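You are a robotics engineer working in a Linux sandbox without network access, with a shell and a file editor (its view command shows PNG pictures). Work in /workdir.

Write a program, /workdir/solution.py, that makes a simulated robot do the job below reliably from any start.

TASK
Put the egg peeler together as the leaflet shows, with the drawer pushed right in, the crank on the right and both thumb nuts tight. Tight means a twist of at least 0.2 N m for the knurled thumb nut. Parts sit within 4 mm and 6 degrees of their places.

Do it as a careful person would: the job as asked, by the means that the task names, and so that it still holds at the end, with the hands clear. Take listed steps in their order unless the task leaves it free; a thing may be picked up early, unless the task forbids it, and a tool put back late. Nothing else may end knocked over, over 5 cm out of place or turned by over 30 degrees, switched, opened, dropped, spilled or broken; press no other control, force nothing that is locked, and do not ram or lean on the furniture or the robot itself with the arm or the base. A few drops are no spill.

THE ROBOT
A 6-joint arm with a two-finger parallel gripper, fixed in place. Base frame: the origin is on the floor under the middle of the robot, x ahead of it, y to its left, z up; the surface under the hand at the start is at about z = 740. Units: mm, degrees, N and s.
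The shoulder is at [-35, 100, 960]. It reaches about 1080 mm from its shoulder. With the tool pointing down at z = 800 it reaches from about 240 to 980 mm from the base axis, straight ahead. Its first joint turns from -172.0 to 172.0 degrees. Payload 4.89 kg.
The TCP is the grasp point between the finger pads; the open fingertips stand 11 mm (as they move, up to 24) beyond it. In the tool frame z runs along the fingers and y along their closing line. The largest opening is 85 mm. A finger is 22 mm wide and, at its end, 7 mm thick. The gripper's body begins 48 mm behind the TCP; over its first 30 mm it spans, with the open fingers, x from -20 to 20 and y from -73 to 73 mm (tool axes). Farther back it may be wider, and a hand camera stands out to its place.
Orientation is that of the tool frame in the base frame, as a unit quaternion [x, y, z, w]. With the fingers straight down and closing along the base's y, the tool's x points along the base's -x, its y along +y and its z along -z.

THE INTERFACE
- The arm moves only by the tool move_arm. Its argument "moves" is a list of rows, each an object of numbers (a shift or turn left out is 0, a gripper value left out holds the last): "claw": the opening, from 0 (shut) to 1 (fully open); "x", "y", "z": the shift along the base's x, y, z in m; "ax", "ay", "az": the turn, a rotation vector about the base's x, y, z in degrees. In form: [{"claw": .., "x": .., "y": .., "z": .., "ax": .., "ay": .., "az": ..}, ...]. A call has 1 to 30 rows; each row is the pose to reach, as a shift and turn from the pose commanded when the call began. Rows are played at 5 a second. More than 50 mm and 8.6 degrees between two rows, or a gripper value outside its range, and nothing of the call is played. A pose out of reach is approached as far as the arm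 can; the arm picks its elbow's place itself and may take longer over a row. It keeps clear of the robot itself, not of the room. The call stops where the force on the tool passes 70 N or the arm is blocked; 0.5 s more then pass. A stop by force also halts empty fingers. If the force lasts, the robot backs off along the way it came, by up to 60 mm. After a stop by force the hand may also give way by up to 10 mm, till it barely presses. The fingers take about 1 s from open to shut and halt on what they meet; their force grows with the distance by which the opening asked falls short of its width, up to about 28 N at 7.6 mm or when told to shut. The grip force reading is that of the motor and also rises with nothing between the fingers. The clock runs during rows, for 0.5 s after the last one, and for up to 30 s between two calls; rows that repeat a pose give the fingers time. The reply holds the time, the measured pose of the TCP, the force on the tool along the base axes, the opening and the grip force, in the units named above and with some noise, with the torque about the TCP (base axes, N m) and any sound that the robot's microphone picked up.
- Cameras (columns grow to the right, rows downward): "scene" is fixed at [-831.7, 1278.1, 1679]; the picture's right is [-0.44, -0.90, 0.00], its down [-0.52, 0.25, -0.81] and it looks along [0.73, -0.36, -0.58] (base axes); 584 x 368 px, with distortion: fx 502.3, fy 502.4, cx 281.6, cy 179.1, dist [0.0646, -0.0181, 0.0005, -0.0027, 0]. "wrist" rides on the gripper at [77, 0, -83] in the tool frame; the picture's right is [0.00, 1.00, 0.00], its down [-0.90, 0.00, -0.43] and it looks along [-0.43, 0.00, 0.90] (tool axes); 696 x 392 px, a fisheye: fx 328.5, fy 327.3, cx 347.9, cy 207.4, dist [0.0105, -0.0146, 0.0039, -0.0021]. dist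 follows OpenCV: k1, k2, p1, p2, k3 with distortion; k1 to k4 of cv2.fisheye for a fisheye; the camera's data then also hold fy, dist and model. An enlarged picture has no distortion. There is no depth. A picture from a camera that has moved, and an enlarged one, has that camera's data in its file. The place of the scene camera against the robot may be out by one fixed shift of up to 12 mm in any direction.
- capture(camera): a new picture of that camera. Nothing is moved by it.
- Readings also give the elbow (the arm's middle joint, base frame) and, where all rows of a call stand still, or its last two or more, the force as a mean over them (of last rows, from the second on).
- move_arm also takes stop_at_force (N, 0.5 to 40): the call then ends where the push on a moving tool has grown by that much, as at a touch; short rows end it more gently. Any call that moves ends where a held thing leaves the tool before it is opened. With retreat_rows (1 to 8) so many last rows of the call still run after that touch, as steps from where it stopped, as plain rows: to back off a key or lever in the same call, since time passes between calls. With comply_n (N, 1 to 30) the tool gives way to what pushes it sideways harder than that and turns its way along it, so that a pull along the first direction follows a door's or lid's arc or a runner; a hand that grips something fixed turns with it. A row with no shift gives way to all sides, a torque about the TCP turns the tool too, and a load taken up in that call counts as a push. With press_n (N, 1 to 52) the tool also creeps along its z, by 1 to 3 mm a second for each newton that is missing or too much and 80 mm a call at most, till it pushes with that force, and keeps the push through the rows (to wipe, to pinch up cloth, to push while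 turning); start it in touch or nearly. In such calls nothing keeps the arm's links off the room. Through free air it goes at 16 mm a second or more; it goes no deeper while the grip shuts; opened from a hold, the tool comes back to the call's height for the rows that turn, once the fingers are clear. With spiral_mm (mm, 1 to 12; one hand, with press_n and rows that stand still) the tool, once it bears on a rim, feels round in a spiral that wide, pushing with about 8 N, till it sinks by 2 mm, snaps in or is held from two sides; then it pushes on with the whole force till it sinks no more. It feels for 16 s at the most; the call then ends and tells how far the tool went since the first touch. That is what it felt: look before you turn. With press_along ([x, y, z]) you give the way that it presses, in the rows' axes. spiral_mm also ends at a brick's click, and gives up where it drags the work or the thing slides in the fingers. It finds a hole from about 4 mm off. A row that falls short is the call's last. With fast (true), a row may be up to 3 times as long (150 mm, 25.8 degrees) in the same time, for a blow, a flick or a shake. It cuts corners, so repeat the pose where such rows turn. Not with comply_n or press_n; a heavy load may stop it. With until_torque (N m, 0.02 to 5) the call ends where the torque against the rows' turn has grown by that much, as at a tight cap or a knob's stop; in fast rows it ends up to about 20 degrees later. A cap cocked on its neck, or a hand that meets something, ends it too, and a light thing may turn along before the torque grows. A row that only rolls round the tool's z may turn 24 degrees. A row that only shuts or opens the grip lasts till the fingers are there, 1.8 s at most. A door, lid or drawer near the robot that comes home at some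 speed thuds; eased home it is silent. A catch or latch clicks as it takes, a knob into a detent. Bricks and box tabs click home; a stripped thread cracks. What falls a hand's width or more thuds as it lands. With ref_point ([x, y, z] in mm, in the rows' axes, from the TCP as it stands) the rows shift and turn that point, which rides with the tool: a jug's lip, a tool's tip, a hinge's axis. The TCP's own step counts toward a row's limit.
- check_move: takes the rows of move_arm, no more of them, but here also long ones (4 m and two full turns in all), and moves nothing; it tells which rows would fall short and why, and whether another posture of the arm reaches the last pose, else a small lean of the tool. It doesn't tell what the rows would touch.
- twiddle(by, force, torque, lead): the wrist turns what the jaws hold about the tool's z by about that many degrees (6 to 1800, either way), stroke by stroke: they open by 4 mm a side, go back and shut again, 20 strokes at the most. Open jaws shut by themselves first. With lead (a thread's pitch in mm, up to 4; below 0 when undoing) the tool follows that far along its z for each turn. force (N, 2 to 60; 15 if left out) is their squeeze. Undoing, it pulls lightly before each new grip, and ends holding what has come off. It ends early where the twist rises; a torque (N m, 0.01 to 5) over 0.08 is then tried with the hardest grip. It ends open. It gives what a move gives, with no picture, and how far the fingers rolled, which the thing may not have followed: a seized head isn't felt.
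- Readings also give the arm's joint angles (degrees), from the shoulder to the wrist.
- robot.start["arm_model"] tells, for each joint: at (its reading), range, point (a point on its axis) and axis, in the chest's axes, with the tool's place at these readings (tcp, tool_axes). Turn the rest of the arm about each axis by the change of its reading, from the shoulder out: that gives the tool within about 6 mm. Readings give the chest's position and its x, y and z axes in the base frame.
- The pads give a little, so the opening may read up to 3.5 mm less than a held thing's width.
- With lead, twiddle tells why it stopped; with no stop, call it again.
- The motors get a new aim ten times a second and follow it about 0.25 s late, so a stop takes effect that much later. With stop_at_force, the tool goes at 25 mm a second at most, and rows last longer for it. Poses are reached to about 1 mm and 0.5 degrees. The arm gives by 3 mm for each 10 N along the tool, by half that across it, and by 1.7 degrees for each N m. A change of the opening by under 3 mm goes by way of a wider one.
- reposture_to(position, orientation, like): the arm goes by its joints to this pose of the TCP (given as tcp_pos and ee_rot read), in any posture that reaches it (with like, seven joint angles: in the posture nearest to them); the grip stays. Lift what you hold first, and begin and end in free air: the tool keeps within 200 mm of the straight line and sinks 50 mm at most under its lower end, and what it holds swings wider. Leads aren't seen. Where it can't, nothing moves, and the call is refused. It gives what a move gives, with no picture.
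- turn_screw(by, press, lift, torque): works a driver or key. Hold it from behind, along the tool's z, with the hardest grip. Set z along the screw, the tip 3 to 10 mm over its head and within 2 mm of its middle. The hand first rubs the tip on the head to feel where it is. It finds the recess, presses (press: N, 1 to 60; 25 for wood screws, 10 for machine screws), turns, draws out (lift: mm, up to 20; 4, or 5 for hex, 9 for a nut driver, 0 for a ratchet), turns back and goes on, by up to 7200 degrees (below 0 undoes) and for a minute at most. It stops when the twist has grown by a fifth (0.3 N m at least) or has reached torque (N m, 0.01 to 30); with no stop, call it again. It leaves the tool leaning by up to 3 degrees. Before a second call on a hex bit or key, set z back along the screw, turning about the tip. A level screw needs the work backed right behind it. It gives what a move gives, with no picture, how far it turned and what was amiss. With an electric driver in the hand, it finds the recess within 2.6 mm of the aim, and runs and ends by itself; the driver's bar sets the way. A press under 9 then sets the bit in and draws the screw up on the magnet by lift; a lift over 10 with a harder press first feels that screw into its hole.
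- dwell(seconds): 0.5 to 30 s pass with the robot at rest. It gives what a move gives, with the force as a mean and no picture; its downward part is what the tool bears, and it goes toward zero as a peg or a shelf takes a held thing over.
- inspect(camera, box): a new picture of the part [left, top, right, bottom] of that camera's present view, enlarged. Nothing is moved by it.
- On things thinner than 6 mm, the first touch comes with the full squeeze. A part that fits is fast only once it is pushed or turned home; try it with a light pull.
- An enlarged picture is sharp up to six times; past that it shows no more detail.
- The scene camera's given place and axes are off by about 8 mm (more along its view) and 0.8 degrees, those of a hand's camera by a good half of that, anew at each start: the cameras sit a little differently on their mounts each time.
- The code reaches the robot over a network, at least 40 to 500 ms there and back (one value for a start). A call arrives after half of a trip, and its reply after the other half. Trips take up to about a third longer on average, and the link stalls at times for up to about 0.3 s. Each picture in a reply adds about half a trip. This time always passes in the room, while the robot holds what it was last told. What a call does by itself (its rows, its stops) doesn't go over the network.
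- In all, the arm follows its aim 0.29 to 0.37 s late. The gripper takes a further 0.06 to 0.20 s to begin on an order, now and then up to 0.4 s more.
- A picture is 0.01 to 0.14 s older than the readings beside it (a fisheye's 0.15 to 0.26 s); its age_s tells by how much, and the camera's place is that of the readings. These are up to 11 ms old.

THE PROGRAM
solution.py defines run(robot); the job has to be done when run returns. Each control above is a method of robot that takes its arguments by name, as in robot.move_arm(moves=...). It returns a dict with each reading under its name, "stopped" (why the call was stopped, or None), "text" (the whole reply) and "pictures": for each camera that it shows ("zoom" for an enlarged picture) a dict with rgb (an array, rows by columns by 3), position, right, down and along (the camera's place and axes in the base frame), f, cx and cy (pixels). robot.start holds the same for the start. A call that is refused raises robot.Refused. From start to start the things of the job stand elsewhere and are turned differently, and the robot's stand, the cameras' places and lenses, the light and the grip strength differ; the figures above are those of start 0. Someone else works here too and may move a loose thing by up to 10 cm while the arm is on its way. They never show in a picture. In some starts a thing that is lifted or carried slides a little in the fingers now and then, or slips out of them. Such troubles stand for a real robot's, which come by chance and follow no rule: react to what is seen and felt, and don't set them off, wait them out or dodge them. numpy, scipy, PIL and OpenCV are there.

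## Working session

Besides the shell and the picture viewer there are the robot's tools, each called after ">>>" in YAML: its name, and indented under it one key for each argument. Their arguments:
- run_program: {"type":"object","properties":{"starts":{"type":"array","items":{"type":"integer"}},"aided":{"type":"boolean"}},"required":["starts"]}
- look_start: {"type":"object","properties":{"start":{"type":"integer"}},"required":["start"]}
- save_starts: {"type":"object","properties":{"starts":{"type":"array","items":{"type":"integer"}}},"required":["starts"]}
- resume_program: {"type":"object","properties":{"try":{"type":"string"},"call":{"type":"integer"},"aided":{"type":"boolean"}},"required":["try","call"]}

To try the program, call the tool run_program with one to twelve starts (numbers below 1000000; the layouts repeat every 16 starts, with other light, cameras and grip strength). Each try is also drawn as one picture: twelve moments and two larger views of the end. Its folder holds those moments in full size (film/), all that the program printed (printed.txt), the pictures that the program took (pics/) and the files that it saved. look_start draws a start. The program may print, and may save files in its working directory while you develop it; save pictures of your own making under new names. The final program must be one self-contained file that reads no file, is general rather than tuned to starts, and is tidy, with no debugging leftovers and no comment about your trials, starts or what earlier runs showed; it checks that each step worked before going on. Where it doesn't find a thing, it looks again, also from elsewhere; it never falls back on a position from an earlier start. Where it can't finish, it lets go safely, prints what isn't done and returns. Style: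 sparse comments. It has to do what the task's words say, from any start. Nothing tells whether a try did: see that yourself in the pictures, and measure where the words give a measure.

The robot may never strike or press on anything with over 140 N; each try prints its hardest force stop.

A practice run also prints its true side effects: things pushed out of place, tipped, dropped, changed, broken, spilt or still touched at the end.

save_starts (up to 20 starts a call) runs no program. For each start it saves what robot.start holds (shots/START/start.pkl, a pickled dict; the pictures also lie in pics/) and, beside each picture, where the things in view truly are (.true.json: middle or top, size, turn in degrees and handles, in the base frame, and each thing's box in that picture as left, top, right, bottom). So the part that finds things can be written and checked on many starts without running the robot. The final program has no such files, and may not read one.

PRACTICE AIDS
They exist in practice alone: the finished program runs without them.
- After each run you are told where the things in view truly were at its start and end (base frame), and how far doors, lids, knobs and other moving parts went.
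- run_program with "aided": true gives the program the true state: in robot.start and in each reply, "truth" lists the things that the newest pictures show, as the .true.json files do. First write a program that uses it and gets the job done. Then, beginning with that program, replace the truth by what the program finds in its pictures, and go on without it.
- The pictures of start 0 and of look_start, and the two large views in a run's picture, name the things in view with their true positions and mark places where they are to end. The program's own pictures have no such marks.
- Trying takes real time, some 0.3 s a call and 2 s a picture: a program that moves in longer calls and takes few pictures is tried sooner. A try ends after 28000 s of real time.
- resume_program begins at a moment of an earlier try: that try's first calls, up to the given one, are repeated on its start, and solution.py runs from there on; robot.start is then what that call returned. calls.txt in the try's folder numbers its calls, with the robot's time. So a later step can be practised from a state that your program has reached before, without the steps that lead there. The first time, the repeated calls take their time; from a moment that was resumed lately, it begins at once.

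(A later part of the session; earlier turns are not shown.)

```bash
cd /workdir; cat src/a_base.py src/g_grips.py src/h_plan.py
```

```text
"""Puts the egg peeler together in the leaflet's order, guided by the hand camera and by touch.

Lengths are in mm and angles in degrees. Poses are 4 x 4 matrices. The frame's own axes are
x to the right, y to the back and z up.
"""
import itertools

import cv2
import numpy as np
from scipy import fft, ndimage
from scipy.spatial import KDTree
from scipy.spatial.transform import Rotation

X, Y, Z = np.eye(3)


class Trouble(Exception):
    """A step did not work."""


def pose(x=0.0, y=0.0, z=0.0, yaw=0.0, pitch=0.0, roll=0.0):
    T = np.eye(4)
    T[:3, :3] = Rotation.from_euler('ZYX', [yaw, pitch, roll], degrees=True).as_matrix()
    T[:3, 3] = x, y, z
    return T


def twist(d):
    T = np.eye(4)
    T[:3, :3] = Rotation.from_rotvec(d[3:6], degrees=True).as_matrix()
    T[:3, 3] = d[:3]
    return T


def untwist(T):
    return np.r_[T[:3, 3], Rotation.from_matrix(T[:3, :3]).as_rotvec(degrees=True)]


def inv(T):
    return np.linalg.inv(T)


def apply(T, points):
    return np.asarray(points, float) @ T[:3, :3].T + T[:3, 3]


def raised(T, dz):
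    return pose(z=dz) @ T


def norm(v):
    return np.linalg.norm(v, axis=-1)


def unit(v):
    return v / (norm(v)[..., None] + 1e-12)


def wrap(angle):
    return (angle + 180.0) % 360.0 - 180.0


def bearing(v):
    return float(np.degrees(np.arctan2(v[1], v[0])))


def heading(T):
    return bearing(T[:, 0])


def direction(angle):
    return np.array([np.cos(np.radians(angle)), np.sin(np.radians(angle)), 0.0])


def tilt(T):
    return float(np.degrees(np.arccos(np.clip(T[2, 2], -1, 1))))


def lean(T):
    return min(tilt(T), 180 - tilt(T))


FINGERS_DOWN = np.diag([-1.0, 1.0, -1.0, 1.0])


def tool(point, yaw, pitch=0.0, roll=0.0):
    """Fingers down, the camera looking toward yaw; a pitch swings the fingertips that way."""
    return pose(*point, yaw, -pitch, roll) @ FINGERS_DOWN


def tool_angles(T):
    yaw, pitch, roll = Rotation.from_matrix((T @ FINGERS_DOWN)[:3, :3]).as_euler('ZYX', degrees=True)
    return np.array([yaw, -pitch, roll])


def upright(T):
    return tool(T[:3, 3], tool_angles(T)[0])


def tip_length(gap):
    """How far the fingertips stand beyond the TCP at this opening."""
    return float(np.interp(gap, [0, 17, 34, 51, 68, 85], [23.9, 24.4, 23.3, 20.8, 17.2, 11.1]))



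# ---------------------------------------------------------------- choosing a grip

PICK_PLAY, RELEASE_PLAY = 12.0, 8.0


def hand_boxes(gap):
    """Half of the hand as boxes that run back from a front face: x range, y range, front."""
    tip, half = tip_length(gap), gap / 2
    return np.array([(-11, 11, half, half + 7, tip), (-11, 11, half, half + 14, tip - 8),
                     (-18, 18, half, half + 30, tip - 36), (-20, 20, 0, 58 + 0.18 * gap, -48),
                     (-55, 38, 0, 32, -70), (-28, 28, 0, 38, -70), (0, 100, 0, 25, -65), (-70, 70, 0, 70, -185)])


def lowest(T, gap):
    """The level of the hand's lowest corner."""
    x0, x1, _, y1, front = hand_boxes(gap).T
    return T[2, 3] + (np.minimum(T[2, 0] * x0, T[2, 0] * x1) - abs(T[2, 1]) * y1 + T[2, 2] * front).min()


def clearance(T, gap, points, table):
    """The least distance of the hand at T from the points and from the table."""
    x0, x1, y0, y1, front = hand_boxes(gap).T
    points = points[norm(points[:, :2] - T[:2, 3] + 80 * T[:2, 2]) < 170]
    x, y, z = ((points[:, :3] - T[:3, 3]) @ T[:3, :3]).T[..., None].astype(np.float32)
    gaps = np.array([np.maximum(x0 - x, x - x1), np.maximum(y0 - abs(y), abs(y) - y1), z - front])
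    distance = np.sqrt((gaps.clip(0) ** 2).sum(0)) + gaps.max(0).clip(None, 0) - points[:, 3:]
    return min(distance.min(initial=np.inf), lowest(T, gap) - table + 1)


def wrist_clearance(balls, points, table):
    """The same for the wrist, with each point taken as the top of a column."""
    apart = (balls[:, None] - points[:, :3]).clip([-np.inf, -np.inf, 0])
    return min((norm(apart) - points[:, 3]).min(), balls[:, 2].min() - table) - WRIST_RADIUS


class Grip:
    """A pinch, in the part's axes; the fingertips reach depth beyond its point."""

    def __init__(self, point, yaw, width, depth, pitch=0.0, roll=0.0, cost=0.0):
        self.width, self.pitch, self.cost = width, pitch, cost
        self.pinch = tool(point, yaw, pitch, roll)
        self.ahead = tip_length(width) - depth
        self.T = self.pinch @ pose(z=-self.ahead)


def upright_grips(point, yaws, width, depth, pitches, slack=0.0, cost=0.0):
    """Grips whose lowest corner is level with that of the unpitched one, give or take the slack."""
    return [Grip(point, yaw, width, depth - max(0.0, 11 * np.sin(np.radians(abs(pitch))) - slack), pitch, cost=cost)
            for yaw in yaws for size in pitches for pitch in {size, -size}]


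def steep_grips(yaw, width, *rows):
    """Grips for a part that has fallen over, each given as pitch, height and depth."""
    return [Grip((0, 0, z), yaw, width, depth, sign * pitch, cost=0.5 + abs(pitch % 90 - 45) / 60)
            for pitch, z, depth in rows for sign in (-1, 1)]


def flat_grips():
    """Across the whole height of a guard that lies on its face."""
    return [Grip((x, 0, 37.5), yaw, 75, depth, roll=roll, cost=abs(x) / 60 + (8 - depth) / 4)
            for x in (0, -25, 25, -50, 50) for depth in (4.5, 8) for yaw in (0, 180) for roll in (-90, 90)]


def round_grips(xs, yaws):
    return [Grip((x, 0, 0), yaw, 29.6, depth, pitch, cost=0.1 * (8 - depth) + 0.02 * abs(x - xs[0]))
            for x in xs for yaw in yaws for depth in (8, 4) for pitch in range(-24, 25, 8)]


def rolled(grip, shape, roll):
    turn = rolled_over(shape, pose(), roll)
    grip.pinch, grip.T = turn @ grip.pinch, turn @ grip.T
    return grip


def tube_grips():
    """Across the pipe's tube from any side, only to lay it elsewhere."""
    return [Grip((x, 0, 68.3), yaw, 7.7, depth, roll=roll, cost=x / 30 + 0.2 * (7 - depth))
            for x in (25, 45) for yaw in (0, 180) for depth in (7, 3) for roll in range(-180, 180, 15)]


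def slanting_grips():
    """For a bar that lies on its side: it is stood on end, taken by its other faces and laid flat."""
    return [rolled(Grip((-x * sign, 0, 13), 0, width, depth, pitch * sign, cost=0.5 + abs(x - 20) / 40), BAR, roll)
            for width, depth, pitch, roll in ((18, 3, 45, 0), (16, 3, 45, 90), (16, 9, 0, 90))
            for sign in (-1, 1) for x in (20, 0, 45)]


FLIPS = [pose(), pose(yaw=180)]
ALL_ROUND = [pose(yaw=yaw) for yaw in range(0, 360, 15)]
SYMMETRIES = {DRAWER: [pose()], SPIRAL: [pose()], GUARD: FLIPS, PIPE: FLIPS, NUT: ALL_ROUND, FUNNEL: ALL_ROUND,
              BAR: [rolled_over(BAR, flip, roll) for flip in FLIPS for roll in (0, 180)],
              ROLLER: [flip @ pose(roll=roll) for flip in FLIPS for roll in range(-36, 37, 6)]}
GRIPS = {
    DRAWER: upright_grips((0, -70.75, 21), (0, 180), 24.5, 12, (0, 10, 20), 2),
    ROLLER: round_grips((0,), (0,)),
    SPIRAL: [rolled(grip, SPIRAL, roll) for roll in range(-180, 180, 8) for grip in round_grips((25,), (0, 180))],
    BAR: [grip for x in (0, -20, 20, -36, 36)
          for grip in upright_grips((x, 0, 8), (0,), 18, 5, (0, 8, 16, 24), 0, abs(x) / 40)] + slanting_grips(),
    NUT: upright_grips((0, 0, 9.5), (0,), 24.6, 5.5, (0, 10, 20, 30), 2)
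    + steep_grips(0, 24.6, (45, 12.3, 4.8), (60, 13, 5), (75, 13.5, 5), (90, 14, 5), (110, 9, 5), (135, 2.4, 4.8),
                  (155, 4.5, 5), (180, 5.5, 5.5))
    + [Grip((0, 0, 7.35), 90, 14.7, 5, roll=roll, cost=1.5) for roll in (-90, 90)],
    GUARD: upright_grips((-12, 0, 61), (0,), 3.6, 14, (0, 10, 20), 5) + flat_grips(),
    PIPE: upright_grips((0, 0, 82), (90,), 19.2, 7.5, (0, 8, 16, 24), 5)
    + steep_grips(90, 19.2, (35, 80, 4), (45, 77, 1), (60, 85.5, 3.5), (75, 85, 6)),
    FUNNEL: upright_grips((0, 0, 54), (0,), 52.6, 10, (0, 8, 16, 24), 5)
    + steep_grips(0, 52.6, *((pitch, 52, 10) for pitch in (34, 45, 60, 75, 90, 110, 135, 155, 180)))}


class Transfer:
    """The best way to take a part to one of several poses, each given with its cost."""

    def __init__(self, bench, part, targets, lift, grips=None):
        self.bench, self.part, self.cost = bench, part, np.inf
        on_rest = part.fallen or part.shape is ROLLER and part.T[2, 3] > bench.table + 18
        here, there = np.vstack([bench.obstacles(part, not on_rest), part.bumps]), bench.obstacles(part)
        covered = part.fallen and bench.covered(part)
        sources = [(part.T @ symmetry, 20.0 * covered) for symmetry in SYMMETRIES[part.shape]]
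        floor = bench.table + STAND_TOP * (part.fallen and bench.wood[bench.grid.index(part.centre)])
        doubtful = bench.rests if part.fallen else None
        for grip in sorted(grips or GRIPS[part.shape], key=lambda grip: grip.cost + 0.03 * abs(grip.pitch)):
            limit = self.cost - grip.cost
            first, source = self.best(sources, grip, PICK_PLAY, here, floor, 40, limit, doubtful)
            second, target = self.best(targets, grip, RELEASE_PLAY, there, bench.table, lift, limit - first)
            if first + second < limit:
                self.cost, self.grip, self.source, self.target = grip.cost + first + second, grip, source, target

    def best(self, options, grip, play, points, floor, lift, limit, doubtful=None):
        arm, best = self.bench.arm, (np.inf, None)
        for P, cost in options:
            T = P @ grip.T
            back, cost = T @ pose(z=-65), cost + 0.03 * max(lean(T), 2 * lean(T) - 45)
            if cost < min(limit, best[0]) and all(arm.reaches(t, 8, 166) for t in (T, raised(T, lift), back)):
                room = clearance(T, grip.width + play, points, floor)
                if lean(T) > STEEP:
                    balls = np.vstack([arm.wrist_balls(T), arm.wrist_balls(back)])
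                    room = min(room, wrist_clearance(balls, points, self.bench.table) - 4)
                cost += 0.3 * max(0.0, 4 - room) ** 2 + 0.02 * max(0.0, 15 - room) + abs(arm.posture(T)[1]) / 1000
                if doubtful is not None:
                    cost += np.clip(1 - clearance(T, grip.width + play, doubtful, 0), 0, 2) * 2.5
                best = min(best, (cost, P), key=lambda option: option[0])
        return best


class Held(Turned):
    """A part in the fingers, in the axes of the pinch."""

    def __init__(self, part, grip):
        super().__init__(part.shape, inv(grip.pinch))
        self.part, self.grip, self.pinch = part, grip, pose(z=grip.ahead)

    @property
    def T(self):
        """The part in the tool's axes."""
        return self.pinch @ self.local


# ---------------------------------------------------------------- planning room for the drawer

MOVING_COST = {DRAWER: 2.5, NUT: 1.5, BAR: 1.3, ROLLER: 2.0, SPIRAL: 3.0, FUNNEL: 6.0}


class FramePlan:
    """Where to walk the frame to, so that its front is free and within reach, and which parts to put aside for it.

    The frame is too heavy to lift. It turns in steps about pivots near its middle, so each step may also shift it.
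    """
    CELL, HALF, TURN, TURNS = 5.0, 36, 7.5, 48

    def __init__(self, bench):
        self.bench, self.parts = bench, [part for part in bench.loose if part.shape in MOVING_COST]
        self.grid = grid = Grid([bench.F[:3, 3]], self.CELL * (self.HALF + 64), self.CELL)
        at = bench.grid.index(grid.xy)
        standing = [footprint(*part) for part in bench.loose if part.shape not in MOVING_COST]
        tall = np.any([bench.unknown[at], *map(grid.hull, standing)], 0)
        masks = [tall | ~bench.open[at], tall, *(grid.hull(footprint(*part)) for part in self.parts)]
        self.spectra = fft.rfft2(np.array(masks, np.float32))
        self.inner = slice(64, 64 + 2 * self.HALF + 1)
        self.centres = grid.xy[self.inner, self.inner]
        self.bits = 1 << np.arange(len(self.parts))
        costs = [MOVING_COST[part.shape] + part.stubborn for part in self.parts]
        self.weights = ((np.arange(1 << len(self.parts))[:, None] & self.bits) > 0) @ costs
        _, _, cost, mask = (a[self.HALF, self.HALF] for a in self.layer(0, 3))
        self.cost, self.path = cost + self.weights[mask], []
        if self.cost > 1:
            mask = self.search(mask)
        self.aside = [part for part, bit in zip(self.parts, self.bits) if mask & bit]

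    def overlap(self, yaw, *rectangles):
        """For each place of the frame, the area that each mask has within these rectangles of the frame's."""
        middle = pose(*self.centres[self.HALF, self.HALF], 0, yaw)
        stamp = np.any([self.grid.hull(apply(middle, rectangle(*r))) for r in rectangles], 0).astype(np.float32)
        areas = fft.irfft2(self.spectra * fft.rfft2(fft.ifftshift(stamp)).conj())
        return np.rint(areas[:, self.inner, self.inner]) * self.CELL ** 2

    def layer(self, turn, margin):
        """For one heading: the cost of passing and the parts in the way, and the same for staying there."""
        yaw = heading(self.bench.F) + turn * self.TURN
        x, y = WALL_OUT + margin, HALF_DEPTH + margin
        body = self.overlap(yaw, ((-x, x), (-y, y)))
        about = self.overlap(yaw, ((-x - 35, x + 35), (-y - 35, y + 35)))
        way = self.overlap(yaw, ((-100 - margin, 100 + margin), (-196 - margin, 0)), ((-22 - margin, 22 + margin), (-232 - margin, 0)))
        air = self.overlap(yaw, ((-105, 105), (-270, 0)), ((0, 170 + margin), (-15, 95)))

        def radius(x, y):
            return norm(self.centres + apply(pose(yaw=yaw), (x, y, 0))[:2] - self.bench.arm.shoulder[:2])
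        passing = body[0] / 100 + about[0] / 1e5 + 0.05 * (radius(0, 0) - 880).clip(0)
        beyond = np.max([radius(0, 0) - 850, radius(0, -215) - 910, radius(-POST_X, -POST_Y) - 890,
                         radius(POST_X, -POST_Y) - 890, 420 - radius(0, -270)], 0) + margin
        staying = way[0] / 10 + (air[1] + about[1]) / 1000 + 2 * beyond.clip(0) + 0.01 * (beyond + 40).clip(0)
        blocking = way[2:] > 0
        for i, part in enumerate(self.parts):
            blocking[i] = blocking[i] & (part.shape is not DRAWER) | (air[2 + i] > 0) & (part.shape is FUNNEL)
            pinch = apply(part.T, (0, -70 * (part.shape is DRAWER), 0))[:2]
            local = (pinch - self.centres) @ pose(yaw=yaw)[:2, :2]
            room = norm((np.abs(local) - [WALL_OUT, HALF_DEPTH]).clip(0))
            staying += ~blocking[i] * (0.008 * (80 - room).clip(0))
            blocking[i] |= room < 36 + margin
        return passing, np.tensordot(self.bits, body[2:] > 0, 1), staying, np.tensordot(self.bits, blocking, 1)

    def shifts(self, turn):
        """The cells by which a step may shift the frame: more across its panels than along them."""
        cells = np.array(list(itertools.product(range(-2, 3), repeat=2)))
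        local = cells * self.CELL @ pose(yaw=heading(self.bench.F) + turn * self.TURN)[:2, :2]
        return cells[norm(local / [5.5, 12.0]) <= 1]

    def search(self, best_mask):
        """Sweeps through the headings once for each grip, carrying along which parts each way disturbs."""
        passing, touched, staying, blocking = map(np.array, zip(*(self.layer(turn, 9) for turn in range(self.TURNS))))
        cost, mask = np.full(passing.shape, np.inf), np.zeros(passing.shape, int)
        cost[0, self.HALF, self.HALF] = 0
        sweeps = []
        for _ in range(4):
            results = [self.sweep(cost + 1, mask.copy(), sense, passing, touched) for sense in (1, -1)]
            totals = [c + self.weights[m] for c, m, _ in results]
            which = (totals[1] < totals[0]).astype(int)
            cost, mask = (np.choose(which, [result[k] for result in results]) for k in (0, 1))
            sweeps.append((which, [result[2] for result in results]))
            total = cost + staying + self.weights[mask | blocking]
            end = np.unravel_index(total.argmin(), total.shape)
            if total[end] < self.cost:
                self.cost, self.path = total[end], self.trace(end, sweeps)
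                best_mask = mask[end] | blocking[end]
        return best_mask

    def sweep(self, cost, mask, sense, passing, touched):
        came = np.full(cost.shape + (2,), 99, np.int8)
        for k in range(self.TURNS + self.TURNS // 2):
            a, b = k * sense % self.TURNS, (k + 1) * sense % self.TURNS
            padded, marks = np.pad(cost[a], 2, constant_values=np.inf), np.pad(mask[a], 2)
            for shift in self.shifts((k + 0.5) * sense):
                window = tuple(slice(2 - d, 2 - d + len(cost[a])) for d in shift)
                c, m = padded[window] + passing[b] + 0.09 + 0.004 * shift @ shift, marks[window] | touched[b]
                better = c + self.weights[m] < cost[b] + self.weights[mask[b]]
                cost[b][better], mask[b][better], came[b][better] = c[better], m[better], shift
        return cost, mask, came

    def trace(self, state, sweeps):
        """The way to a state, as (sense, pose) after each step."""
        path = []
        for which, came in sweeps[::-1]:
            sense, came = 1 - 2 * which[state], came[which[state]]
            while came[state][0] != 99:
                turn, *cell = state
                path.append((sense, pose(*self.centres[tuple(cell)], self.bench.table, heading(self.bench.F) + turn * self.TURN)))
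                state = ((turn - sense) % self.TURNS, *(cell - came[state]))
        return path[::-1]
```

```bash
cd /workdir; cat src/f_bench.py; cat x/devlog.py
```

```text
# ---------------------------------------------------------------- what lies where

WOOD_TOP, STAND_TOP = 23.0, 6.0
# A fallen part is righted in stages. These are the pitches and rolls at which it may be let go, with their costs.
STAGES = {NUT: [(12, 0, 0.3), (24, 0, 0.6), (80, 0, 2.3), (90, 0, 2), (100, 0, 2.3), (180, 0, 8)],
          FUNNEL: [(90, 0, 2), (180, 0, 8)], BAR: [(90, 0, 2), (0, 90, 2)], PIPE: [(0, 90, 0)]}


class Part:
    """A loose part. A fallen one may lie any way up; bumps are where the fingers met something on the way to it."""

    def __init__(self, shape, T, fallen=False):
        self.shape, self.T, self.fallen, self.stubborn, self.bumps = shape, T, fallen, 0.0, np.zeros((0, 4))

    def __iter__(self):
        return iter((self.shape, self.T))

    @property
    def centre(self):
        return apply(self.T, middle(self.shape))

    def matches(self, other):
        return self.shape is other.shape and norm(self.centre - other.centre) < 10

    def found_at(self, T, table):
        """Takes the pose, of those that look alike, which is nearest to a plain rest or to the last one."""
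        shape, kind = self.shape, KINDS[self.shape]
        if shape is ROLLER:
            T = pose(*T[:3, 3], heading(T), -np.degrees(np.arcsin(T[2, 0])))
        if not kind.period:
            T = pose(*T[:3, 3], bearing(T[:, 2]), tilt(T))
        if shape in (GUARD, BAR):
            T = min(T, rolled_over(shape, T, 180), key=lambda T: norm((T - self.T)[:2, 3]) - 200 * T[2, 2])
        height = min(np.add([kind.on_table[2, 3], *kind.heights], table), key=lambda z: abs(z - T[2, 3]))
        rest = pose(*apply(T, middle(shape))[:2], height, heading(T)) @ pose(*-middle(shape)[:2])
        self.fallen = norm(apply(rest, shape.points) - apply(T, shape.points)).max() > 3
        self.T = T if self.fallen else rest


def frame_box(F):
    return apply(F, list(itertools.product((-WALL_OUT, WALL_OUT), (-HALF_DEPTH, HALF_DEPTH), (0, WALL_TOP))))


class Bench:
    """The frame, the parts in it and about it, and maps of the rest of the table."""

    def __init__(self, arm):
        self.arm, self.F, self.loose, self.fitted, self.astray = arm, None, [], [], []
        self.missing = [kind.shape for kind in KINDS.values() for _ in range(kind.count)]
        self.tours, self.calibrated = 0, False

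    @property
    def table(self):
        return TABLE if self.F is None else self.F[2, 3]

    @property
    def top(self):
        """The level of the highest thing that the hand passes over."""
        return max(apply(T, shape.points)[:, 2].max() for shape, T in self.built())

    def built(self):
        return [(FRAME, self.F), *((shape, self.F @ T) for shape, T in self.fitted)]

    def things(self, but=None):
        return [*self.built()[but is FRAME:], *(part for part in self.loose if part is not but)]

    def tour(self):
        """Whole pictures from three arcs over the table; each tour takes them from other places."""
        arm, views = self.arm, []
        aside, inward = (0, 11, -11, 22, -22)[self.tours % 5], 50 * (self.tours % 2)
        self.tours += 1
        for radius, pitch, fan in ((520, -3, (-28, 0, 28)), (690, 0, (22, 0, -22)), (865, 8, (-30, -10, 10, 30))):
            for angle in np.add(fan, aside):
                T = arm.within_reach(tool(arm.polar(radius - inward, angle, TABLE + 310), arm.middle + angle, pitch))
                if views:
                    arm.go(T, rest=2)
                else:
                    arm.travel(T, TABLE + 310, gap=6, rest=2)
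                views.append(arm.look())
        return views

    def views(self, centre, points, sides, hang=None):
        """Pictures of the points. A held part hangs so far under the tool; without one the fingers are opened."""
        arm, views = self.arm, []
        floor = max(TABLE + 230, self.top + 36 + (hang or 24) if self.calibrated else 0)
        for turn, pitch, distance in sides:
            T = arm.viewpoint(centre, distance, arm.outward(centre) + turn, pitch, floor)
            if T is not None:
                arm.travel(T, floor + 20, gap=None if hang else MAX_GAP, rest=2)
                views.append(arm.look(points))
        return views

    def frame_views(self, F, sides, hang=None):
        return self.views(apply(F, 90 * Z), footprint(FRAME, F, 15 * self.calibrated), sides, hang)

    def find_frame(self, wide):
        """Finds the frame and, by it, how the camera sits on the hand."""
        centre = self.arm.polar(720, 0, TABLE)
        rough = Survey(wide, TABLE, centre).frame(Grid([centre], 620, 3))
        rough = self.F if rough is None else rough
        if rough is None:
            return
        views = self.frame_views(rough, ((-140, -30, 280), (-75, 0, 250), (0, -25, 340), (0, 15, 240), (75, 0, 250)))
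        fit = calibrate(rough, views[2::-1] + views[3:], wide)
        note('calibrate', fit)  #dev
        if fit.support > 0.5:
            self.F, self.arm.mount, self.calibrated = fit.T, fit.mount, True

    def follow_frame(self, guess, hang=None):
        """Measures the frame anew near the guess; returns whether it is there."""
        views = self.frame_views(guess, ((-75, 0, 230), (0, -10, 260), (75, 0, 230)), hang)
        T = scan(FRAME, guess, views, (30, 30, 0, 0, 0, 12), (2, 2, 1, 1, 1, 1.5))
        others = [(shape, T @ seat) for shape, seat in self.fitted]
        fit = refine(FRAME, T, views, (5, 5, 0, 0, 0, 3), others)
        note('follow', fit, untwist(inv(guess) @ fit.T))  #dev
        if fit.support > 0.45:
            self.F = fit.T
        return fit.support > 0.45

    def survey(self, needed):
        """Finds the frame and the loose parts, and looks again from elsewhere while a needed one is missing."""
        wide, placed = [], False
        for _ in range(3):
            wide += self.tour()
            if not placed:
                placed = self.calibrated and self.follow_frame(self.F)
            if not placed:
                self.calibrated = False
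                self.find_frame(wide)
                placed = self.calibrated
            if placed:
                self.read(wide)
                if not any(map(self.lost, needed)):
                    return
        if not placed:
            raise Trouble('the frame is not to be seen')

    def of(self, shape):
        return [part for part in self.loose if part.shape is shape]

    def lost(self, shape):
        return len(self.of(shape)) < self.missing.count(shape)

    def book(self, shape, seat):
        self.fitted.append((shape, seat))
        self.missing.remove(shape)
        self.astray = [part for part in self.astray if self.lost(part.shape)]

    def read(self, views):
        centre, before = self.arm.polar(720, 0, self.table), self.loose
        grid = self.grid = Grid([centre], 620, 3)
        survey = Survey(views, self.table, centre)
        survey.mask(frame_box(self.F))
        radius = norm(grid.xy - self.arm.shoulder[:2])
        allowed = (radius > 330) & (radius < 1200) & ~grid.hull(footprint(FRAME, self.F, 3))
        self.loose = [Part(*found) for found in survey.parts(self.missing, grid, allowed, self.built())]
        note('loose', [(p.shape.name, untwist(p.T)[[0, 1, 2, 5]].round(1).tolist()) for p in self.loose])  #dev
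        self.astray += [part for part in before if part.fallen or self.lost(part.shape) and not any(map(part.matches, self.loose))]
        known = [part for part in before if part not in self.astray]
        for part in list(self.astray):
            if self.seek(part, known, views) or not self.lost(part.shape):
                self.astray.remove(part)
                known.append(part)
        self.map_table(Survey(views, self.table, centre))

    def seek(self, part, known, views):
        """Looks for a part that may have fallen: in the wide pictures, and then closely."""
        shape, last, fits = part.shape, np.r_[part.centre[:2], self.table], []
        kept = [other for other in self.loose if other.shape is not shape or any(map(other.matches, known))]
        others, places = [*self.built(), *kept], [last, *(last + 330 * direction(a) for a in range(0, 360, 60))]
        places[1:1] = [other.centre for other in self.loose if other not in kept]
        for place in places:
            near = sorted(views[-20:], key=lambda view: norm(view.on_level(0.8 * view.centre, self.table) - place))
            if 300 < norm(place[:2] - self.arm.shoulder[:2]) < 1200 and all(fit.merit < 0.14 for fit in fits):
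                fits.append(Survey(near[:5], self.table, place).seek(KINDS[shape], place, 250, others))
                note('seek wide', shape.name, fits[-1], fits[-1].merit, apply(fits[-1].T, middle(shape)), lean(fits[-1].T))  #dev
        hints = [fit.T for fit in sorted(fits, key=lambda fit: -fit.merit)[:2] if fit.merit > 0.06]
        if any(self.examine(part, T, 80, others) for T in hints) or self.examine(part, part.T, 140, others):
            self.loose = [*kept, part]
            return True
        return False

    def examine(self, part, guess, radius, others):
        """Finds a part, any way up, within the radius of the guess, in pictures from several sides."""
        shape, centre = part.shape, apply(guess, middle(part.shape))
        centre[2] = self.table + 15 if radius > 100 else centre[2]
        size = max(radius, radius - 50 + norm(shape.points - middle(shape)).max())
        sides = [(turn, pitch, 200 + size / 2) for turn, pitch in ((-100, 12), (0, -25), (0, 18), (100, 12))]
        views = self.views(centre, centre + rectangle((-size, size), (-size, size)), sides)
        if len(views) < 2:
            return False
        fit = Survey(views, self.table, centre).seek(KINDS[shape], centre, radius, others, [guess])
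        note('seek close', shape.name, fit, fit.merit, apply(fit.T, middle(shape)), fit.T[:3, 2], view=views[0], draw=[(shape, fit.T)])  #dev
        for view in views[1:]: note('  also', view=view, draw=[(shape, fit.T)])  #dev
        if fit.merit > 0.13:
            part.found_at(fit.T, self.table)
        return fit.merit > 0.13

    def map_table(self, survey):
        """Tells the open table from wooden rests and from unknown things, which count as tall."""
        grid, base = self.grid, self.arm.shoulder * [1, 1, 0]
        boxes = [frame_box(self.F), *(footprint(*part) for part in self.loose)]
        wood = ndimage.binary_opening(survey.share(grid.level(self.table + 12), WOOD) > 0.5, disc(1))
        labels, _ = ndimage.label(wood)
        near = labels[grid.distance(grid.hull(np.vstack(boxes))) < 60]
        self.wood = ndimage.binary_fill_holes(wood & np.isin(labels, near))
        tops = np.where(areas(self.wood) * grid.cell ** 2 > 15000, STAND_TOP, WOOD_TOP)
        self.rests = np.dstack([grid.xy, self.table + tops, 0 * tops])[self.wood][::2]
        known = np.any([self.wood, *(grid.hull(footprint(*thing)) for thing in self.things())], 0)
        bare = survey.bare(grid)
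        table = areas(ndimage.binary_opening(bare, disc(4))) * grid.cell ** 2 > 30000
        other = ~table & (grid.distance(known) > 16) & (grid.distance(survey.screened(grid, boxes)) > 8)
        labels, _ = ndimage.label(other, np.ones((3, 3)))
        rough = np.bincount(labels.ravel(), ~bare.ravel())[labels] * grid.cell ** 2
        centres = np.array([T[:3, 3] for _, T in self.things()])
        beyond = grid.hull(np.vstack([*boxes, base + 1.8 * (centres - base)]))
        unknown = areas((labels > 0) & (rough > 3000) & beyond) * grid.cell ** 2 > 3000
        unknown = np.any([unknown[grid.index(base[:2] + k * (grid.xy - base[:2]))] for k in np.arange(1, 0.8, -0.01)], 0)
        self.unknown = (grid.distance(grid.distance(unknown) > 60) > 60) & beyond & ~known
        self.open = beyond & ~self.unknown & ~self.wood
        heights = np.minimum(60 + 2.0 * grid.distance(~self.unknown), 270)
        self.tall = np.dstack([grid.xy, self.table + heights, 0 * heights])[::3, ::3][self.unknown[::3, ::3]]

    def obstacles(self, but=None, wood=True):
        """Points with radii that outline all things."""
        points = [np.c_[apply(T, shape.points), shape.radii] for shape, T in self.things(but)]
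        if wood:
            points.append(np.insert(self.grid.level(self.table + WOOD_TOP)[self.wood][::3], 3, 0, axis=1))
        return np.vstack([*points, self.tall])

    def covered(self, part):
        """Whether another loose part reaches over this one."""
        own = apply(part.T, part.shape.points)
        points = np.vstack([own[:0], *(apply(other.T, other.shape.points) for other in self.loose if other is not part)])
        return (self.grid.hull(own)[self.grid.index(points)] & (points[:, 2] > own[:, 2].max() + 5)).any()

    def free_places(self, part, frames):
        """Poses on the open table for the part, with costs, away from the frame at any of these poses."""
        grid, shape, kind = self.grid, part.shape, KINDS[part.shape]
        taken = np.any([~self.open, *(grid.hull(footprint(FRAME, F)) for F in frames)], 0)
        taken |= norm(grid.xy - self.arm.shoulder[:2]) > 960
        if shape is not DRAWER:
            front = -250 if DRAWER in self.missing else -80
            taken |= grid.hull(apply(frames[-1], rectangle((-170, 170), (front, 65))))
        for other in self.loose:
            if other.fallen and other is not part:
                taken |= grid.hull(footprint(*other, 50))
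                taken |= grid.hull(apply(self.F, rectangle((-230, 230), (-480, 0)))) & (other.shape is GUARD)
        room = grid.distance(np.any([taken, *(grid.hull(footprint(*thing)) for thing in self.things(part))], 0))
        elbow = grid.distance(np.any([self.unknown, *(grid.hull(footprint(FRAME, F)) for F in (self.F, frames[-1]))], 0))
        cells = grid.level(self.table)[::4, ::4].reshape(-1, 3)
        cells = cells[np.abs(norm(cells[:, :2] - self.arm.shoulder[:2]) - 645) < 245]
        rests = [] if shape is PIPE else [(kind.on_table, 0)]
        for (pitch, roll, extra), sign in itertools.product(STAGES.get(shape, ()) if part.fallen else (), (-1, 1)):
            rest = tipped(shape, sign * pitch, sign * roll)
            no_gain = tilt(rest) > 45 and norm(np.abs(rest[2, :3]) - np.abs(part.T[2, :3])) < 0.7
            rests.append((rest, extra + 7 * (no_gain and shape is not PIPE)))
        if not rests or shape is GUARD:
            return []
        low, high = np.sort(footprint(shape, rests[0][0]), axis=0)[[0, -1]]
        patch = rectangle(*(np.linspace(a, b, 2 + int((b - a) / 15)) for a, b in zip(low[:2], high[:2])))
        places, far, wide = [], 760 if part.fallen else 840, 70 if part.fallen else 35
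        for yaw in range(0, 360, 15 if kind.period else 45):
            T = pose(yaw=yaw)
            margin = room[grid.index(cells[:, None] + apply(T, patch))].min(1)
            pinch = cells + apply(T, (0, -70 * (shape is DRAWER), 0))
            cost = (1.4 * (1 - margin / wide).clip(0) + 0.03 * (100 - elbow[grid.index(pinch)]).clip(0)
                    + norm(cells - part.T[:3, 3]) / 600 + 0.01 * (norm(pinch - self.arm.polar(0, 0, self.table)) - far).clip(0))
            order = np.argsort(cost + 100 * (margin <= 10))
            order = order[np.sort(np.unique(cells[order] // 100, axis=0, return_index=True)[1])[:4]]
            for i, (rest, extra) in itertools.product(order[margin[order] > 10], rests):
                P = pose(*cells[i]) @ T @ rest
                awkward = 1 + P[:3, 2] @ direction(self.arm.outward(cells[i])) + 3 * ((P.T @ part.T)[2, 2] > 0.8)
                places.append((P, cost[i] + extra + awkward * (lean(P) > 45)))
        return sorted(places, key=lambda place: place[1])[:None if part.fallen else 30]


# ---- development log
import pickle, time, traceback
np.set_printoptions(precision=2, suppress=True, linewidth=200)
_log, _state = [], dict(calls=0, t=0, truth={})
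_file = open('log.txt', 'w')


def _fmt(a):
    if isinstance(a, Fit):
        return f'<{a.support:.2f} n{a.count}>'
    if isinstance(a, float):
        return f'{a:.2f}'
    return str(a).replace('\n', ' | ')


def note(*a, view=None, draw=(), others=()):
    tag = ''
    if view is not None:
        k = len(_log)
        tag = f' #{k}'
        def plain(items):
            return [(s.part.shape.name, T @ s.local) if isinstance(s, Held) else (s.name, T) for s, T in items]
        _log.append(dict(name=a[0], jpg=cv2.imencode('.jpg', view.rgb, [1, 96])[1], draw=plain(draw), others=plain(others),
                         view={n: v for n, v in vars(view).items() if n not in ('rgb', 'tones')}, truth=dict(_state['truth'])))
    _file.write(f"{_state['calls']:4d} {_state['t']:6.1f} " + ' '.join(map(_fmt, a)) + tag + '\n')
    _file.flush()


class _Spy:
    def __init__(s, robot):
        s.robot, s.Refused, s.start = robot, robot.Refused, robot.start

    def __getattr__(s, n):
        def f(**k):
            r = getattr(s.robot, n)(**k)
            _state['calls'] += 1
            _state['t'] = r.get('t', _state['t'])
            if 'truth' in r and n in ('capture', 'inspect'):
                _state['truth'] = {(t['name'], i): t for i, t in enumerate(r['truth'])}
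            for key in r:
                if 'sound' in key or 'heard' in key:
                    note('SOUND', r[key])
            if r.get('stopped') and 'as much as was asked' not in r['stopped']:
                note('STOPPED', r['stopped'])
            return r
        return f


_run = run


def run(robot):
    try:
        _run(_Spy(robot))
    except Exception:
        note('CRASH', traceback.format_exc())
        print(traceback.format_exc()[-300:])
    pickle.dump(_log, open('log.pkl', 'wb'))
```

```bash
cd /workdir; cut -c1-170 runs/026_start113/log.txt | grep -vE "^\S*\s*(move|inspect|capture)" | tail -60
```

```text
  64  166.0 frame <0.61 n54> [-0.34 -0.34 -0.   -0.    0.    0.06] #2
  67  175.2 drawer in -64 False [  0.08 -63.18  12.22   0.12  -0.18  -0.02] [ 0.1  0.6 -1.1]
  75  197.7 drawer pushed [-0.67 -0.54 -0.03 -0.21 -0.12  0.14] [ 0.6 -1.6  0.5]
  81  204.8 confirm shell drawer <0.46 n366> [ 0.21 -0.57  1.23  0.02 -0.46  0.41] 1.36 #3
  81  204.8   second #4
  81  204.8 STEP front roller
  81  204.8 take rubber roller 0.13 0 [43.82  0.07  0.  ] [21.56  0.   -0.  ]
  83  208.2 spot rubber roller <0.92 n206> [-0.06  1.54  0.    0.   -0.   -0.19] #5
  85  213.0 descend None [-1.03  0.04 -0.29 -0.06 -0.08 -0.27] [ 0.1  1.2 -0.8]
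  86  214.7 grip 29.40 29.60 33.00 [-0.01 -0.08  0.07]
  87  217.1 lifted 29.40 [-0.13  0.04 -1.99] [-0.02  0.03 -0.01]
  89  220.6 held rubber roller <0.95 n125> [-0.32 -0.   -0.79  0.    0.28  0.07] #6
  89  220.6 frame <0.84 n351> [-0.06  0.29  0.    0.    0.   -0.12] #7
  96  230.8 sunk False [ 0.03  0.4  46.39] [ 0.05 -0.    0.05] [-0.04 -0.66 -0.75] [-0.05 -0.01  0.  ]
  97  233.8 sunk False [ 0.13  0.5  39.09] [ 0.05 -0.    0.05] [-0.27 -0.55 -0.48] [-0.02 -0.03 -0.02]
  98  236.6 sunk False [ 0.13 -0.2  31.89] [ 0.05 -0.    0.05] [-0.13 -0.64 -0.39] [-0.02  0.02 -0.04]
  99  239.1 sunk False [ 0.13  0.   17.09] [ 0.05 -0.    0.05] [-0.23 -0.93 -0.58] [ 0.01  0.03 -0.  ]
 100  241.5 sunk False [-0.47  0.1   3.29] [ 0.05 -0.    0.05] [-0.18 -0.8  -0.61] [-0.06  0.01  0.  ]
 101  243.0 sunk True [0.13 0.8  1.19] [ 0.05 -0.    0.05] [-1.37 -2.4   4.46] [-0.05 -0.27  0.04]
 107  251.5 confirm rubber roller <0.95 n384> [-0.02  0.52  1.06 -0.    0.15  0.06] 1.18 #8
 107  251.5   second #9
 107  251.5 STEP back roller
 107  251.5 take rubber roller 1.80 0 [43.6   0.02 -0.  ] [21.56  0.   -0.  ]
 109  256.7 spot rubber roller <0.94 n207> [-0.68  0.73  0.    0.   -0.    0.04] #10
 111  261.5 descend None [-0.18 -0.35  0.8   0.02  0.27 -0.16] [0.4 0.  0.2]
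 112  263.1 grip 29.30 29.60 32.10 [ 0.   -0.01  0.21]
 113  265.6 lifted 29.30 [ 0.18 -0.02 -2.02] [ 0.01 -0.01  0.02]
 115  269.0 held rubber roller <0.91 n129> [-0.25  0.06 -0.64  0.    0.09  0.07] #11
 115  269.0 frame <0.83 n348> [-0.49  0.3   0.   -0.   -0.   -0.04] #12
 119  275.6 sunk False [ 0.86 -2.79 22.84] [-0.25  0.34 -0.07] [ 1.    0.53 -0.27] [ 0.01 -0.04 -0.03]
 120  278.0 sunk True [ 0.21 -0.43 16.84] [0.16 0.03 0.04] [0.9  2.01 0.89] [-0.03 -0.04 -0.02]
 121  280.5 circled 1.30 False [ 0.64 -0.33 16.24]
 122  282.3 sunk False [ 0.41 -0.13 13.64] [ 0.16  0.03 -0.07] [ 0.81  0.08 -0.13] [-0.01 -0.07 -0.01]
 123  284.8 sunk False [ 0.61  0.67 -0.46] [ 0.16  0.03 -0.07] [ 0.96  0.37 -0.44] [ 0.02 -0.05  0.01]
 129  293.3 confirm rubber roller <0.95 n413> [ 0.99 -0.3   0.95 -0.    0.08  0.04] 1.40 #13
 129  293.3   second #14
 129  293.3 STEP feed spiral
 129  293.3 take feed spiral 0.66 0 [45.49  0.03 -3.97] [21.56  0.   -2.  ]
 131  302.5 spot feed spiral <0.56 n433> [ 0.86  1.12 -0.    1.05 -0.   -0.37] #15
 133  307.2 descend None [-0.1  -0.45 -0.18  0.21 -0.03 -0.06] [-0.1 -0.2  0. ]
 134  309.1 grip 29.20 29.60 32.90 [-0.1  -0.22  0.03]
 135  311.6 lifted 29.20 [-0.03  0.01 -1.42] [-0.01  0.    0.02]
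 137  316.4 held feed spiral <0.53 n331> [-0.05  0.34  0.03  0.02 -0.   -0.01] SLID <0.66 n325> [ 2.25  0.04 -0.92 -6.06 -3.32  0.08] #16
 137  316.4 frame <0.76 n541> [-0.27  0.01  0.   -0.   -0.    0.05] #17
 137  316.4 TROUBLE a pose is out of reach 
 139  324.1 held feed spiral <0.67 n329> [ 0.    0.18  0.7  -0.   -0.18 -0.21] #18
 139  324.1 TROUBLE a pose is out of reach 
 141  331.2 held feed spiral <0.66 n330> [-0.04  0.03  0.27  0.02 -0.16 -0.04] #19
 141  331.2 TROUBLE a pose is out of reach 
 143  337.2 held feed spiral <0.67 n330> [-0.04 -0.    0.05  0.02 -0.04 -0.01] #20
 143  337.2 TROUBLE a pose is out of reach 
 145  344.6 held feed spiral <0.66 n331> [-0.02  0.    0.05  0.01  0.01 -0.  ] #21
 145  344.6 TROUBLE a pose is out of reach 
 147  349.4 held feed spiral <0.66 n330> [ 0.   -0.01 -0.02 -0.   -0.    0.01] #22
 147  349.4 TROUBLE a pose is out of reach 
 149  355.5 held feed spiral <0.66 n330> [ 0.   -0.    0.03 -0.   -0.03 -0.01] #23
 149  355.5 TROUBLE a pose is out of reach 
 151  362.7 held feed spiral <0.67 n330> [-0.02 -0.01  0.03  0.01 -0.04  0.01] #24
 153  369.0 held feed spiral <0.67 n330> [ 0.02 -0.01 -0.04 -0.01 -0.03  0.01] #25
 155  374.2 held feed spiral <0.67 n330> [ 0.01  0.01  0.03 -0.    0.06 -0.01] #26
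```

```bash
cd /workdir; ls runs/026_start110 | head -20; cut -c1-170 runs/026_start110/log.txt | sed -n 1,75p
```

```text
calls.txt
film
film.png
log.pkl
log.txt
pics
printed.txt
solution.py
  31   54.6 calibrate <0.78 n8831>
  31   54.6 loose [('water funnel', [366.0, 359.5, 739.2, -0.0]), ('shell drawer', [177.1, 568.9, 739.2, -49.5]), ('rubber roller', [119.7, 786.8, 760.5, 61.9]), ('rubber
  31   54.6 STEP drawer
  31   54.6 plan 0.25 [] []
  31   54.6 take shell drawer 0.21 0 [130.49   0.01   0.02] [132.92   0.01   0.02]
  33   87.9 spot shell drawer <0.93 n274> [-0.42 -0.55 -0.   -0.   -0.   -0.25] #0
  35   93.0 descend None [-0.44  0.68  2.67  0.12 -0.04  0.15] [ 0.2 -0.3  0.1]
  36   94.8 grip 24.80 24.50 39.90 [ 0.03 -0.15  0.34]
  37   97.5 lifted 24.80 [-0.15  0.02 -1.33] [-0.04  0.05  0.01]
  39  100.3 held shell drawer <0.36 n123> [-0.74  0.1  -0.38  0.27  0.37  0.1 ] SLID <0.61 n138> [ 0.24 -0.19  6.58 -0.17 -0.22 -0.1 ] #1
  39  100.3 frame <0.68 n78> [-0.33 -0.1  -0.   -0.   -0.   -0.13] #2
  42  110.5 drawer in -62 False [  0.11 -63.4   12.69  -0.16  -0.09  -0.01] [-0.2  1.2 -1.6]
  50  133.8 drawer pushed [-0.2   0.59 -0.26 -0.19 -0.1   0.32] [-0.7 -1.2 -0.2]
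  56  141.6 confirm shell drawer <0.57 n356> [-0.96 -0.08  0.86  0.45  0.35 -0.58] 1.23 #3
  56  141.6   second #4
  56  141.6 STEP front roller
  56  141.6 take rubber roller 0.16 0 [61.94  0.03 -0.  ] [132.92   0.01   0.02]
  58  145.2 spot rubber roller <0.90 n210> [ 0.04  0.62 -0.    0.    0.   -0.14] #5
  60  150.6 descend None [-3.77 -2.03 -1.18  0.47 -0.09  0.21] [ 0.4 -0.3  0.9]
  61  152.6 grip 29.00 29.60 39.40 [-0.54  0.59  0.73]
  62  155.2 lifted 29.00 [-0.01 -0.36 -2.03] [ 0.01 -0.01 -0.02]
  64  159.5 held rubber roller <0.95 n124> [-0.46  0.06  0.08  0.   -0.01 -0.03] #6
  64  159.5 frame <0.89 n340> [-0.02 -0.13  0.   -0.    0.    0.11] #7
  67  165.2 sunk False [-2.28 -0.26 48.3 ] [-0.15 -0.4  -0.03] [-0.13 -0.96 -0.01] [ 0.05 -0.01 -0.01]
  68  168.1 sunk False [-1.68  0.14 42.5 ] [-0.15 -0.4  -0.03] [-0.38 -0.98 -0.04] [ 0.02 -0.04 -0.  ]
  69  170.7 sunk False [-0.88  0.35 37.7 ] [-0.15 -0.4   0.08] [ 0.1  -0.93 -0.08] [-0.02 -0.04 -0.03]
  70  173.2 sunk False [-1.04  0.56 26.8 ] [-0.3  -0.34 -0.03] [3.14 1.39 2.58] [ 0.1  -0.05  0.04]
  71  175.3 circled 1.30 True [ 0.04 -0.6  24.01]
  72  176.7 sunk True [ 0.34 -1.1  22.31] [-0.1  -0.25  0.08] [ 2.6  2.8 -3.1] [ 0.1  -0.11 -0.16]
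  73  178.8 circled 2.00 True [-1.3   0.77 21.02]
  74  180.3 sunk True [-2.23  1.68 19.91] [-0.14 -0.15 -0.03] [ 2.3  0.7 -1.7] [ 0.05 -0.12  0.02]
  75  182.8 circled 2.70 True [-3.57  2.85 19.33]
  76  185.4 sunk False [-3.47  2.75  5.33] [-0.23  0.06 -0.03] [-0.16 -0.71 -0.05] [ 0.02  0.01 -0.  ]
  82  193.9 confirm rubber roller <0.96 n386> [-4.4   0.25  0.91 -0.   -0.22  0.  ] 4.50 #8
  82  193.9   second #9
  82  193.9 TROUBLE the rubber roller does not sit in its place 
 109  240.5 follow <0.84 n2563> [-0.14 -0.1   0.   -0.    0.    0.04]
 109  240.5 loose [('water funnel', [367.0, 359.3, 739.2, -0.0]), ('rubber roller', [64.5, 816.9, 760.5, 61.7]), ('spray pipe', [493.2, 348.4, 745.2, 45.0]), ('splash gua
 109  240.5 seek wide rubber roller <0.90 n526> 0.30 [316.72 691.23 825.24] 41.82
 118  290.7 seek close rubber roller <0.89 n802> 0.57 [315.92 691.98 825.48] [0.67 0.62 0.41] #10
 118  290.7   also #11
 118  290.7   also #12
 118  290.7   also #13
 118  290.7 STEP front roller
 118  290.7 take rubber roller 0.31 0 [132.95  -0.24   0.  ] [132.96   0.01   0.02]
 120  323.8 spot rubber roller <0.96 n207> [ 0.01  0.19 -0.    0.   -0.   -0.  ] #14
 122  328.9 descend None [-0.72  0.86 -1.04 -0.22  0.1  -0.13] [-0.5 -0.7 -0.6]
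 123  331.0 grip 29.80 29.60 39.60 [0.65 1.62 0.34]
 124  333.6 lifted 29.80 [ 1.6   1.91 -3.45] [ 0.07 -0.03 -0.05]
 126  335.4 held rubber roller <0.92 n123> [ 0.16  0.09  0.59  0.   -0.25  0.04] #15
 126  335.4 frame <0.90 n352> [-0.1  -0.15 -0.   -0.    0.    0.09] #16
 129  341.2 sunk False [-0.4   0.22 48.14] [-0.22 -0.06  0.08] [1.1  0.02 0.4 ] [ 0.01 -0.01 -0.02]
 130  344.1 sunk False [-0.2   0.02 42.04] [-0.22 -0.06  0.08] [ 0.88 -0.06  0.38] [ 0.01 -0.    0.04]
 131  346.9 sunk False [-1.    0.82 35.04] [-0.22 -0.06  0.08] [0.54 0.34 0.67] [0.   0.03 0.06]
 132  349.5 sunk False [-1.1   0.32 22.84] [-0.22 -0.06  0.08] [1.74 0.34 0.7 ] [ 0.01 -0.    0.07]
 133  352.0 sunk False [-0.    0.12  9.24] [-0.22 -0.06  0.08] [0.58 0.04 0.48] [-0.04  0.    0.03]
 134  354.4 sunk False [-0.2  -0.58  0.54] [-0.22 -0.06  0.08] [ 0.77 -0.08  1.75] [-0.04 -0.02  0.08]
 140  363.5 confirm rubber roller <0.95 n382> [ 0.11 -0.73  0.6  -0.   -0.04 -0.  ] 0.95 #17
 140  363.5   second #18
 140  363.5 STEP back roller
 140  363.5 take rubber roller 1.82 0 [61.71  0.01  0.  ] [132.96   0.01   0.02]
 142  368.4 spot rubber roller <0.92 n208> [-0.11  0.31  0.    0.    0.    0.01] #19
 144  373.4 descend None [-2.44  3.06  0.32 -0.02  0.27 -0.38] [ 0.3 -0.4 -0.6]
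 145  375.4 grip 29.30 29.60 39.20 [ 0.48 -0.23  0.66]
 146  378.1 lifted 29.30 [ 0.03  0.01 -2.19] [0.   0.01 0.01]
 148  382.9 held rubber roller <0.88 n127> [-0.36 -0.01  1.57  0.   -0.12 -0.08] #20
 148  382.9 frame <0.89 n375> [ 0.23 -0.22 -0.    0.    0.    0.04] #21
 153  391.8 sunk False [ 0.31  1.17 26.35] [-0.1   0.09 -0.06] [-0.13 -0.1   1.34] [-0.06  0.03 -0.01]
 154  394.5 sunk False [ 0.21  1.27 21.65] [-0.1   0.09 -0.06] [-0.16  0.15  1.69] [-0.06  0.05  0.04]
 155  396.9 sunk False [ 0.31  1.47 16.85] [-0.1   0.09 -0.01] [-0.14  0.01  1.47] [-0.06  0.04 -0.01]
 156  398.5 sunk True [-0.19  0.97 14.55] [-0.1   0.09 -0.01] [-1.2 -0.2  1. ] [-0.08  0.02 -0.02]
 157  399.9 circled 1.30 True [-0.11  1.03 14.75]
 158  401.1 sunk True [-0.48  1.57 13.95] [ 0.26  0.12 -0.01] [-2.  -2.5  1.1] [-0.07 -0.07  0.16]
 159  402.8 circled 2.00 True [-0.49  1.64 13.95]
 160  404.3 sunk True [-2.93  4.05  8.05] [0.41 0.06 0.09] [-2.5 -2.8 -0.4] [-0.11 -0.01  0.08]
```

```bash
cd /workdir; sed -n 115,122p runs/026_start113/calls.txt | cut -c1-400; grep -E "drawer" runs/026_start114/log.txt | cut -c1-170
```

```text
115 269.1 s inspect
116 270.6 s move_arm
117 271.9 s move_arm
118 272.7 s move_arm
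119 275.6 s move_arm
120 278.0 s move_arm
121 280.5 s move_arm
122 282.3 s move_arm
  31   56.1 loose [('water funnel', [453.3, 589.2, 745.0, -0.0]), ('shell drawer', [100.8, 654.6, 740.0, 134.9]), ('rubber roller', [94.8, 894.7, 761.3, 49.7]), ('rubber 
  31   56.1 STEP drawer
  43  119.6 take shell drawer 0.25 0 [-45.07  -0.02  -0.01] [120.83   0.     0.  ]
  46  128.4 spot shell drawer <0.86 n296> [-0.48 -0.58 -0.   -0.    0.    1.14] #0
  52  144.9 held shell drawer <0.72 n115> [-0.02 -0.16  0.31  0.05  1.45 -0.06] #1
  55  152.0 drawer in -62 True [  -0.6  -125.28   11.33    0.28   -0.06    0.15] [ 0.3  0.1 -1.7]
  58  155.9 held shell drawer <0.69 n114> [ 0.24 -0.13 -0.38 -0.14  0.54  0.03] #3
  61  163.0 drawer in -62 True [  -0.4  -125.59   11.96   -0.25    0.09    0.22] [-1.3 -1.9 -1.4]
  64  166.9 held shell drawer <0.68 n116> [ 0.06 -0.07  0.04  0.04  0.26  0.1 ] #5
  67  174.0 drawer in -62 True [  -0.46 -125.48    9.42   -0.49    0.08   -0.29] [-0.8 -0.3 -1.5]
  68  175.2 TROUBLE the shell drawer does not go in 
  70  181.4 held shell drawer <0.77 n123> [-0.85 -0.04  1.09 -0.26 -0.41  0.12] #7
 105  251.1 loose [('water funnel', [453.4, 588.8, 745.0, -0.0]), ('shell drawer', [102.4, 655.6, 740.0, 136.0]), ('rubber roller', [94.9, 895.1, 761.3, 49.7]), ('rubber 
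 105  251.1 STEP drawer
 105  251.1 take shell drawer 0.25 0 [-44.    -0.02  -0.04] [120.82   0.     0.  ]
 108  289.3 spot shell drawer <0.88 n296> [-0.03  0.08 -0.   -0.   -0.    0.64] #8
 114  305.9 held shell drawer <0.67 n114> [-0.01 -0.16  0.3   0.03  1.42 -0.03] #9
 117  316.2 drawer in -62 False [  0.07 -62.21  11.54   0.06  -0.15  -0.12] [-0.2  0.  -0.8]
 125  339.5 drawer pushed [-0.01  0.    0.6   0.1   0.15 -0.02] [-1.1 -0.2  0.3]
 131  347.5 confirm shell drawer <0.61 n376> [ 0.23 -0.55 -0.16 -0.46  0.04  0.14] 0.45 #11
```

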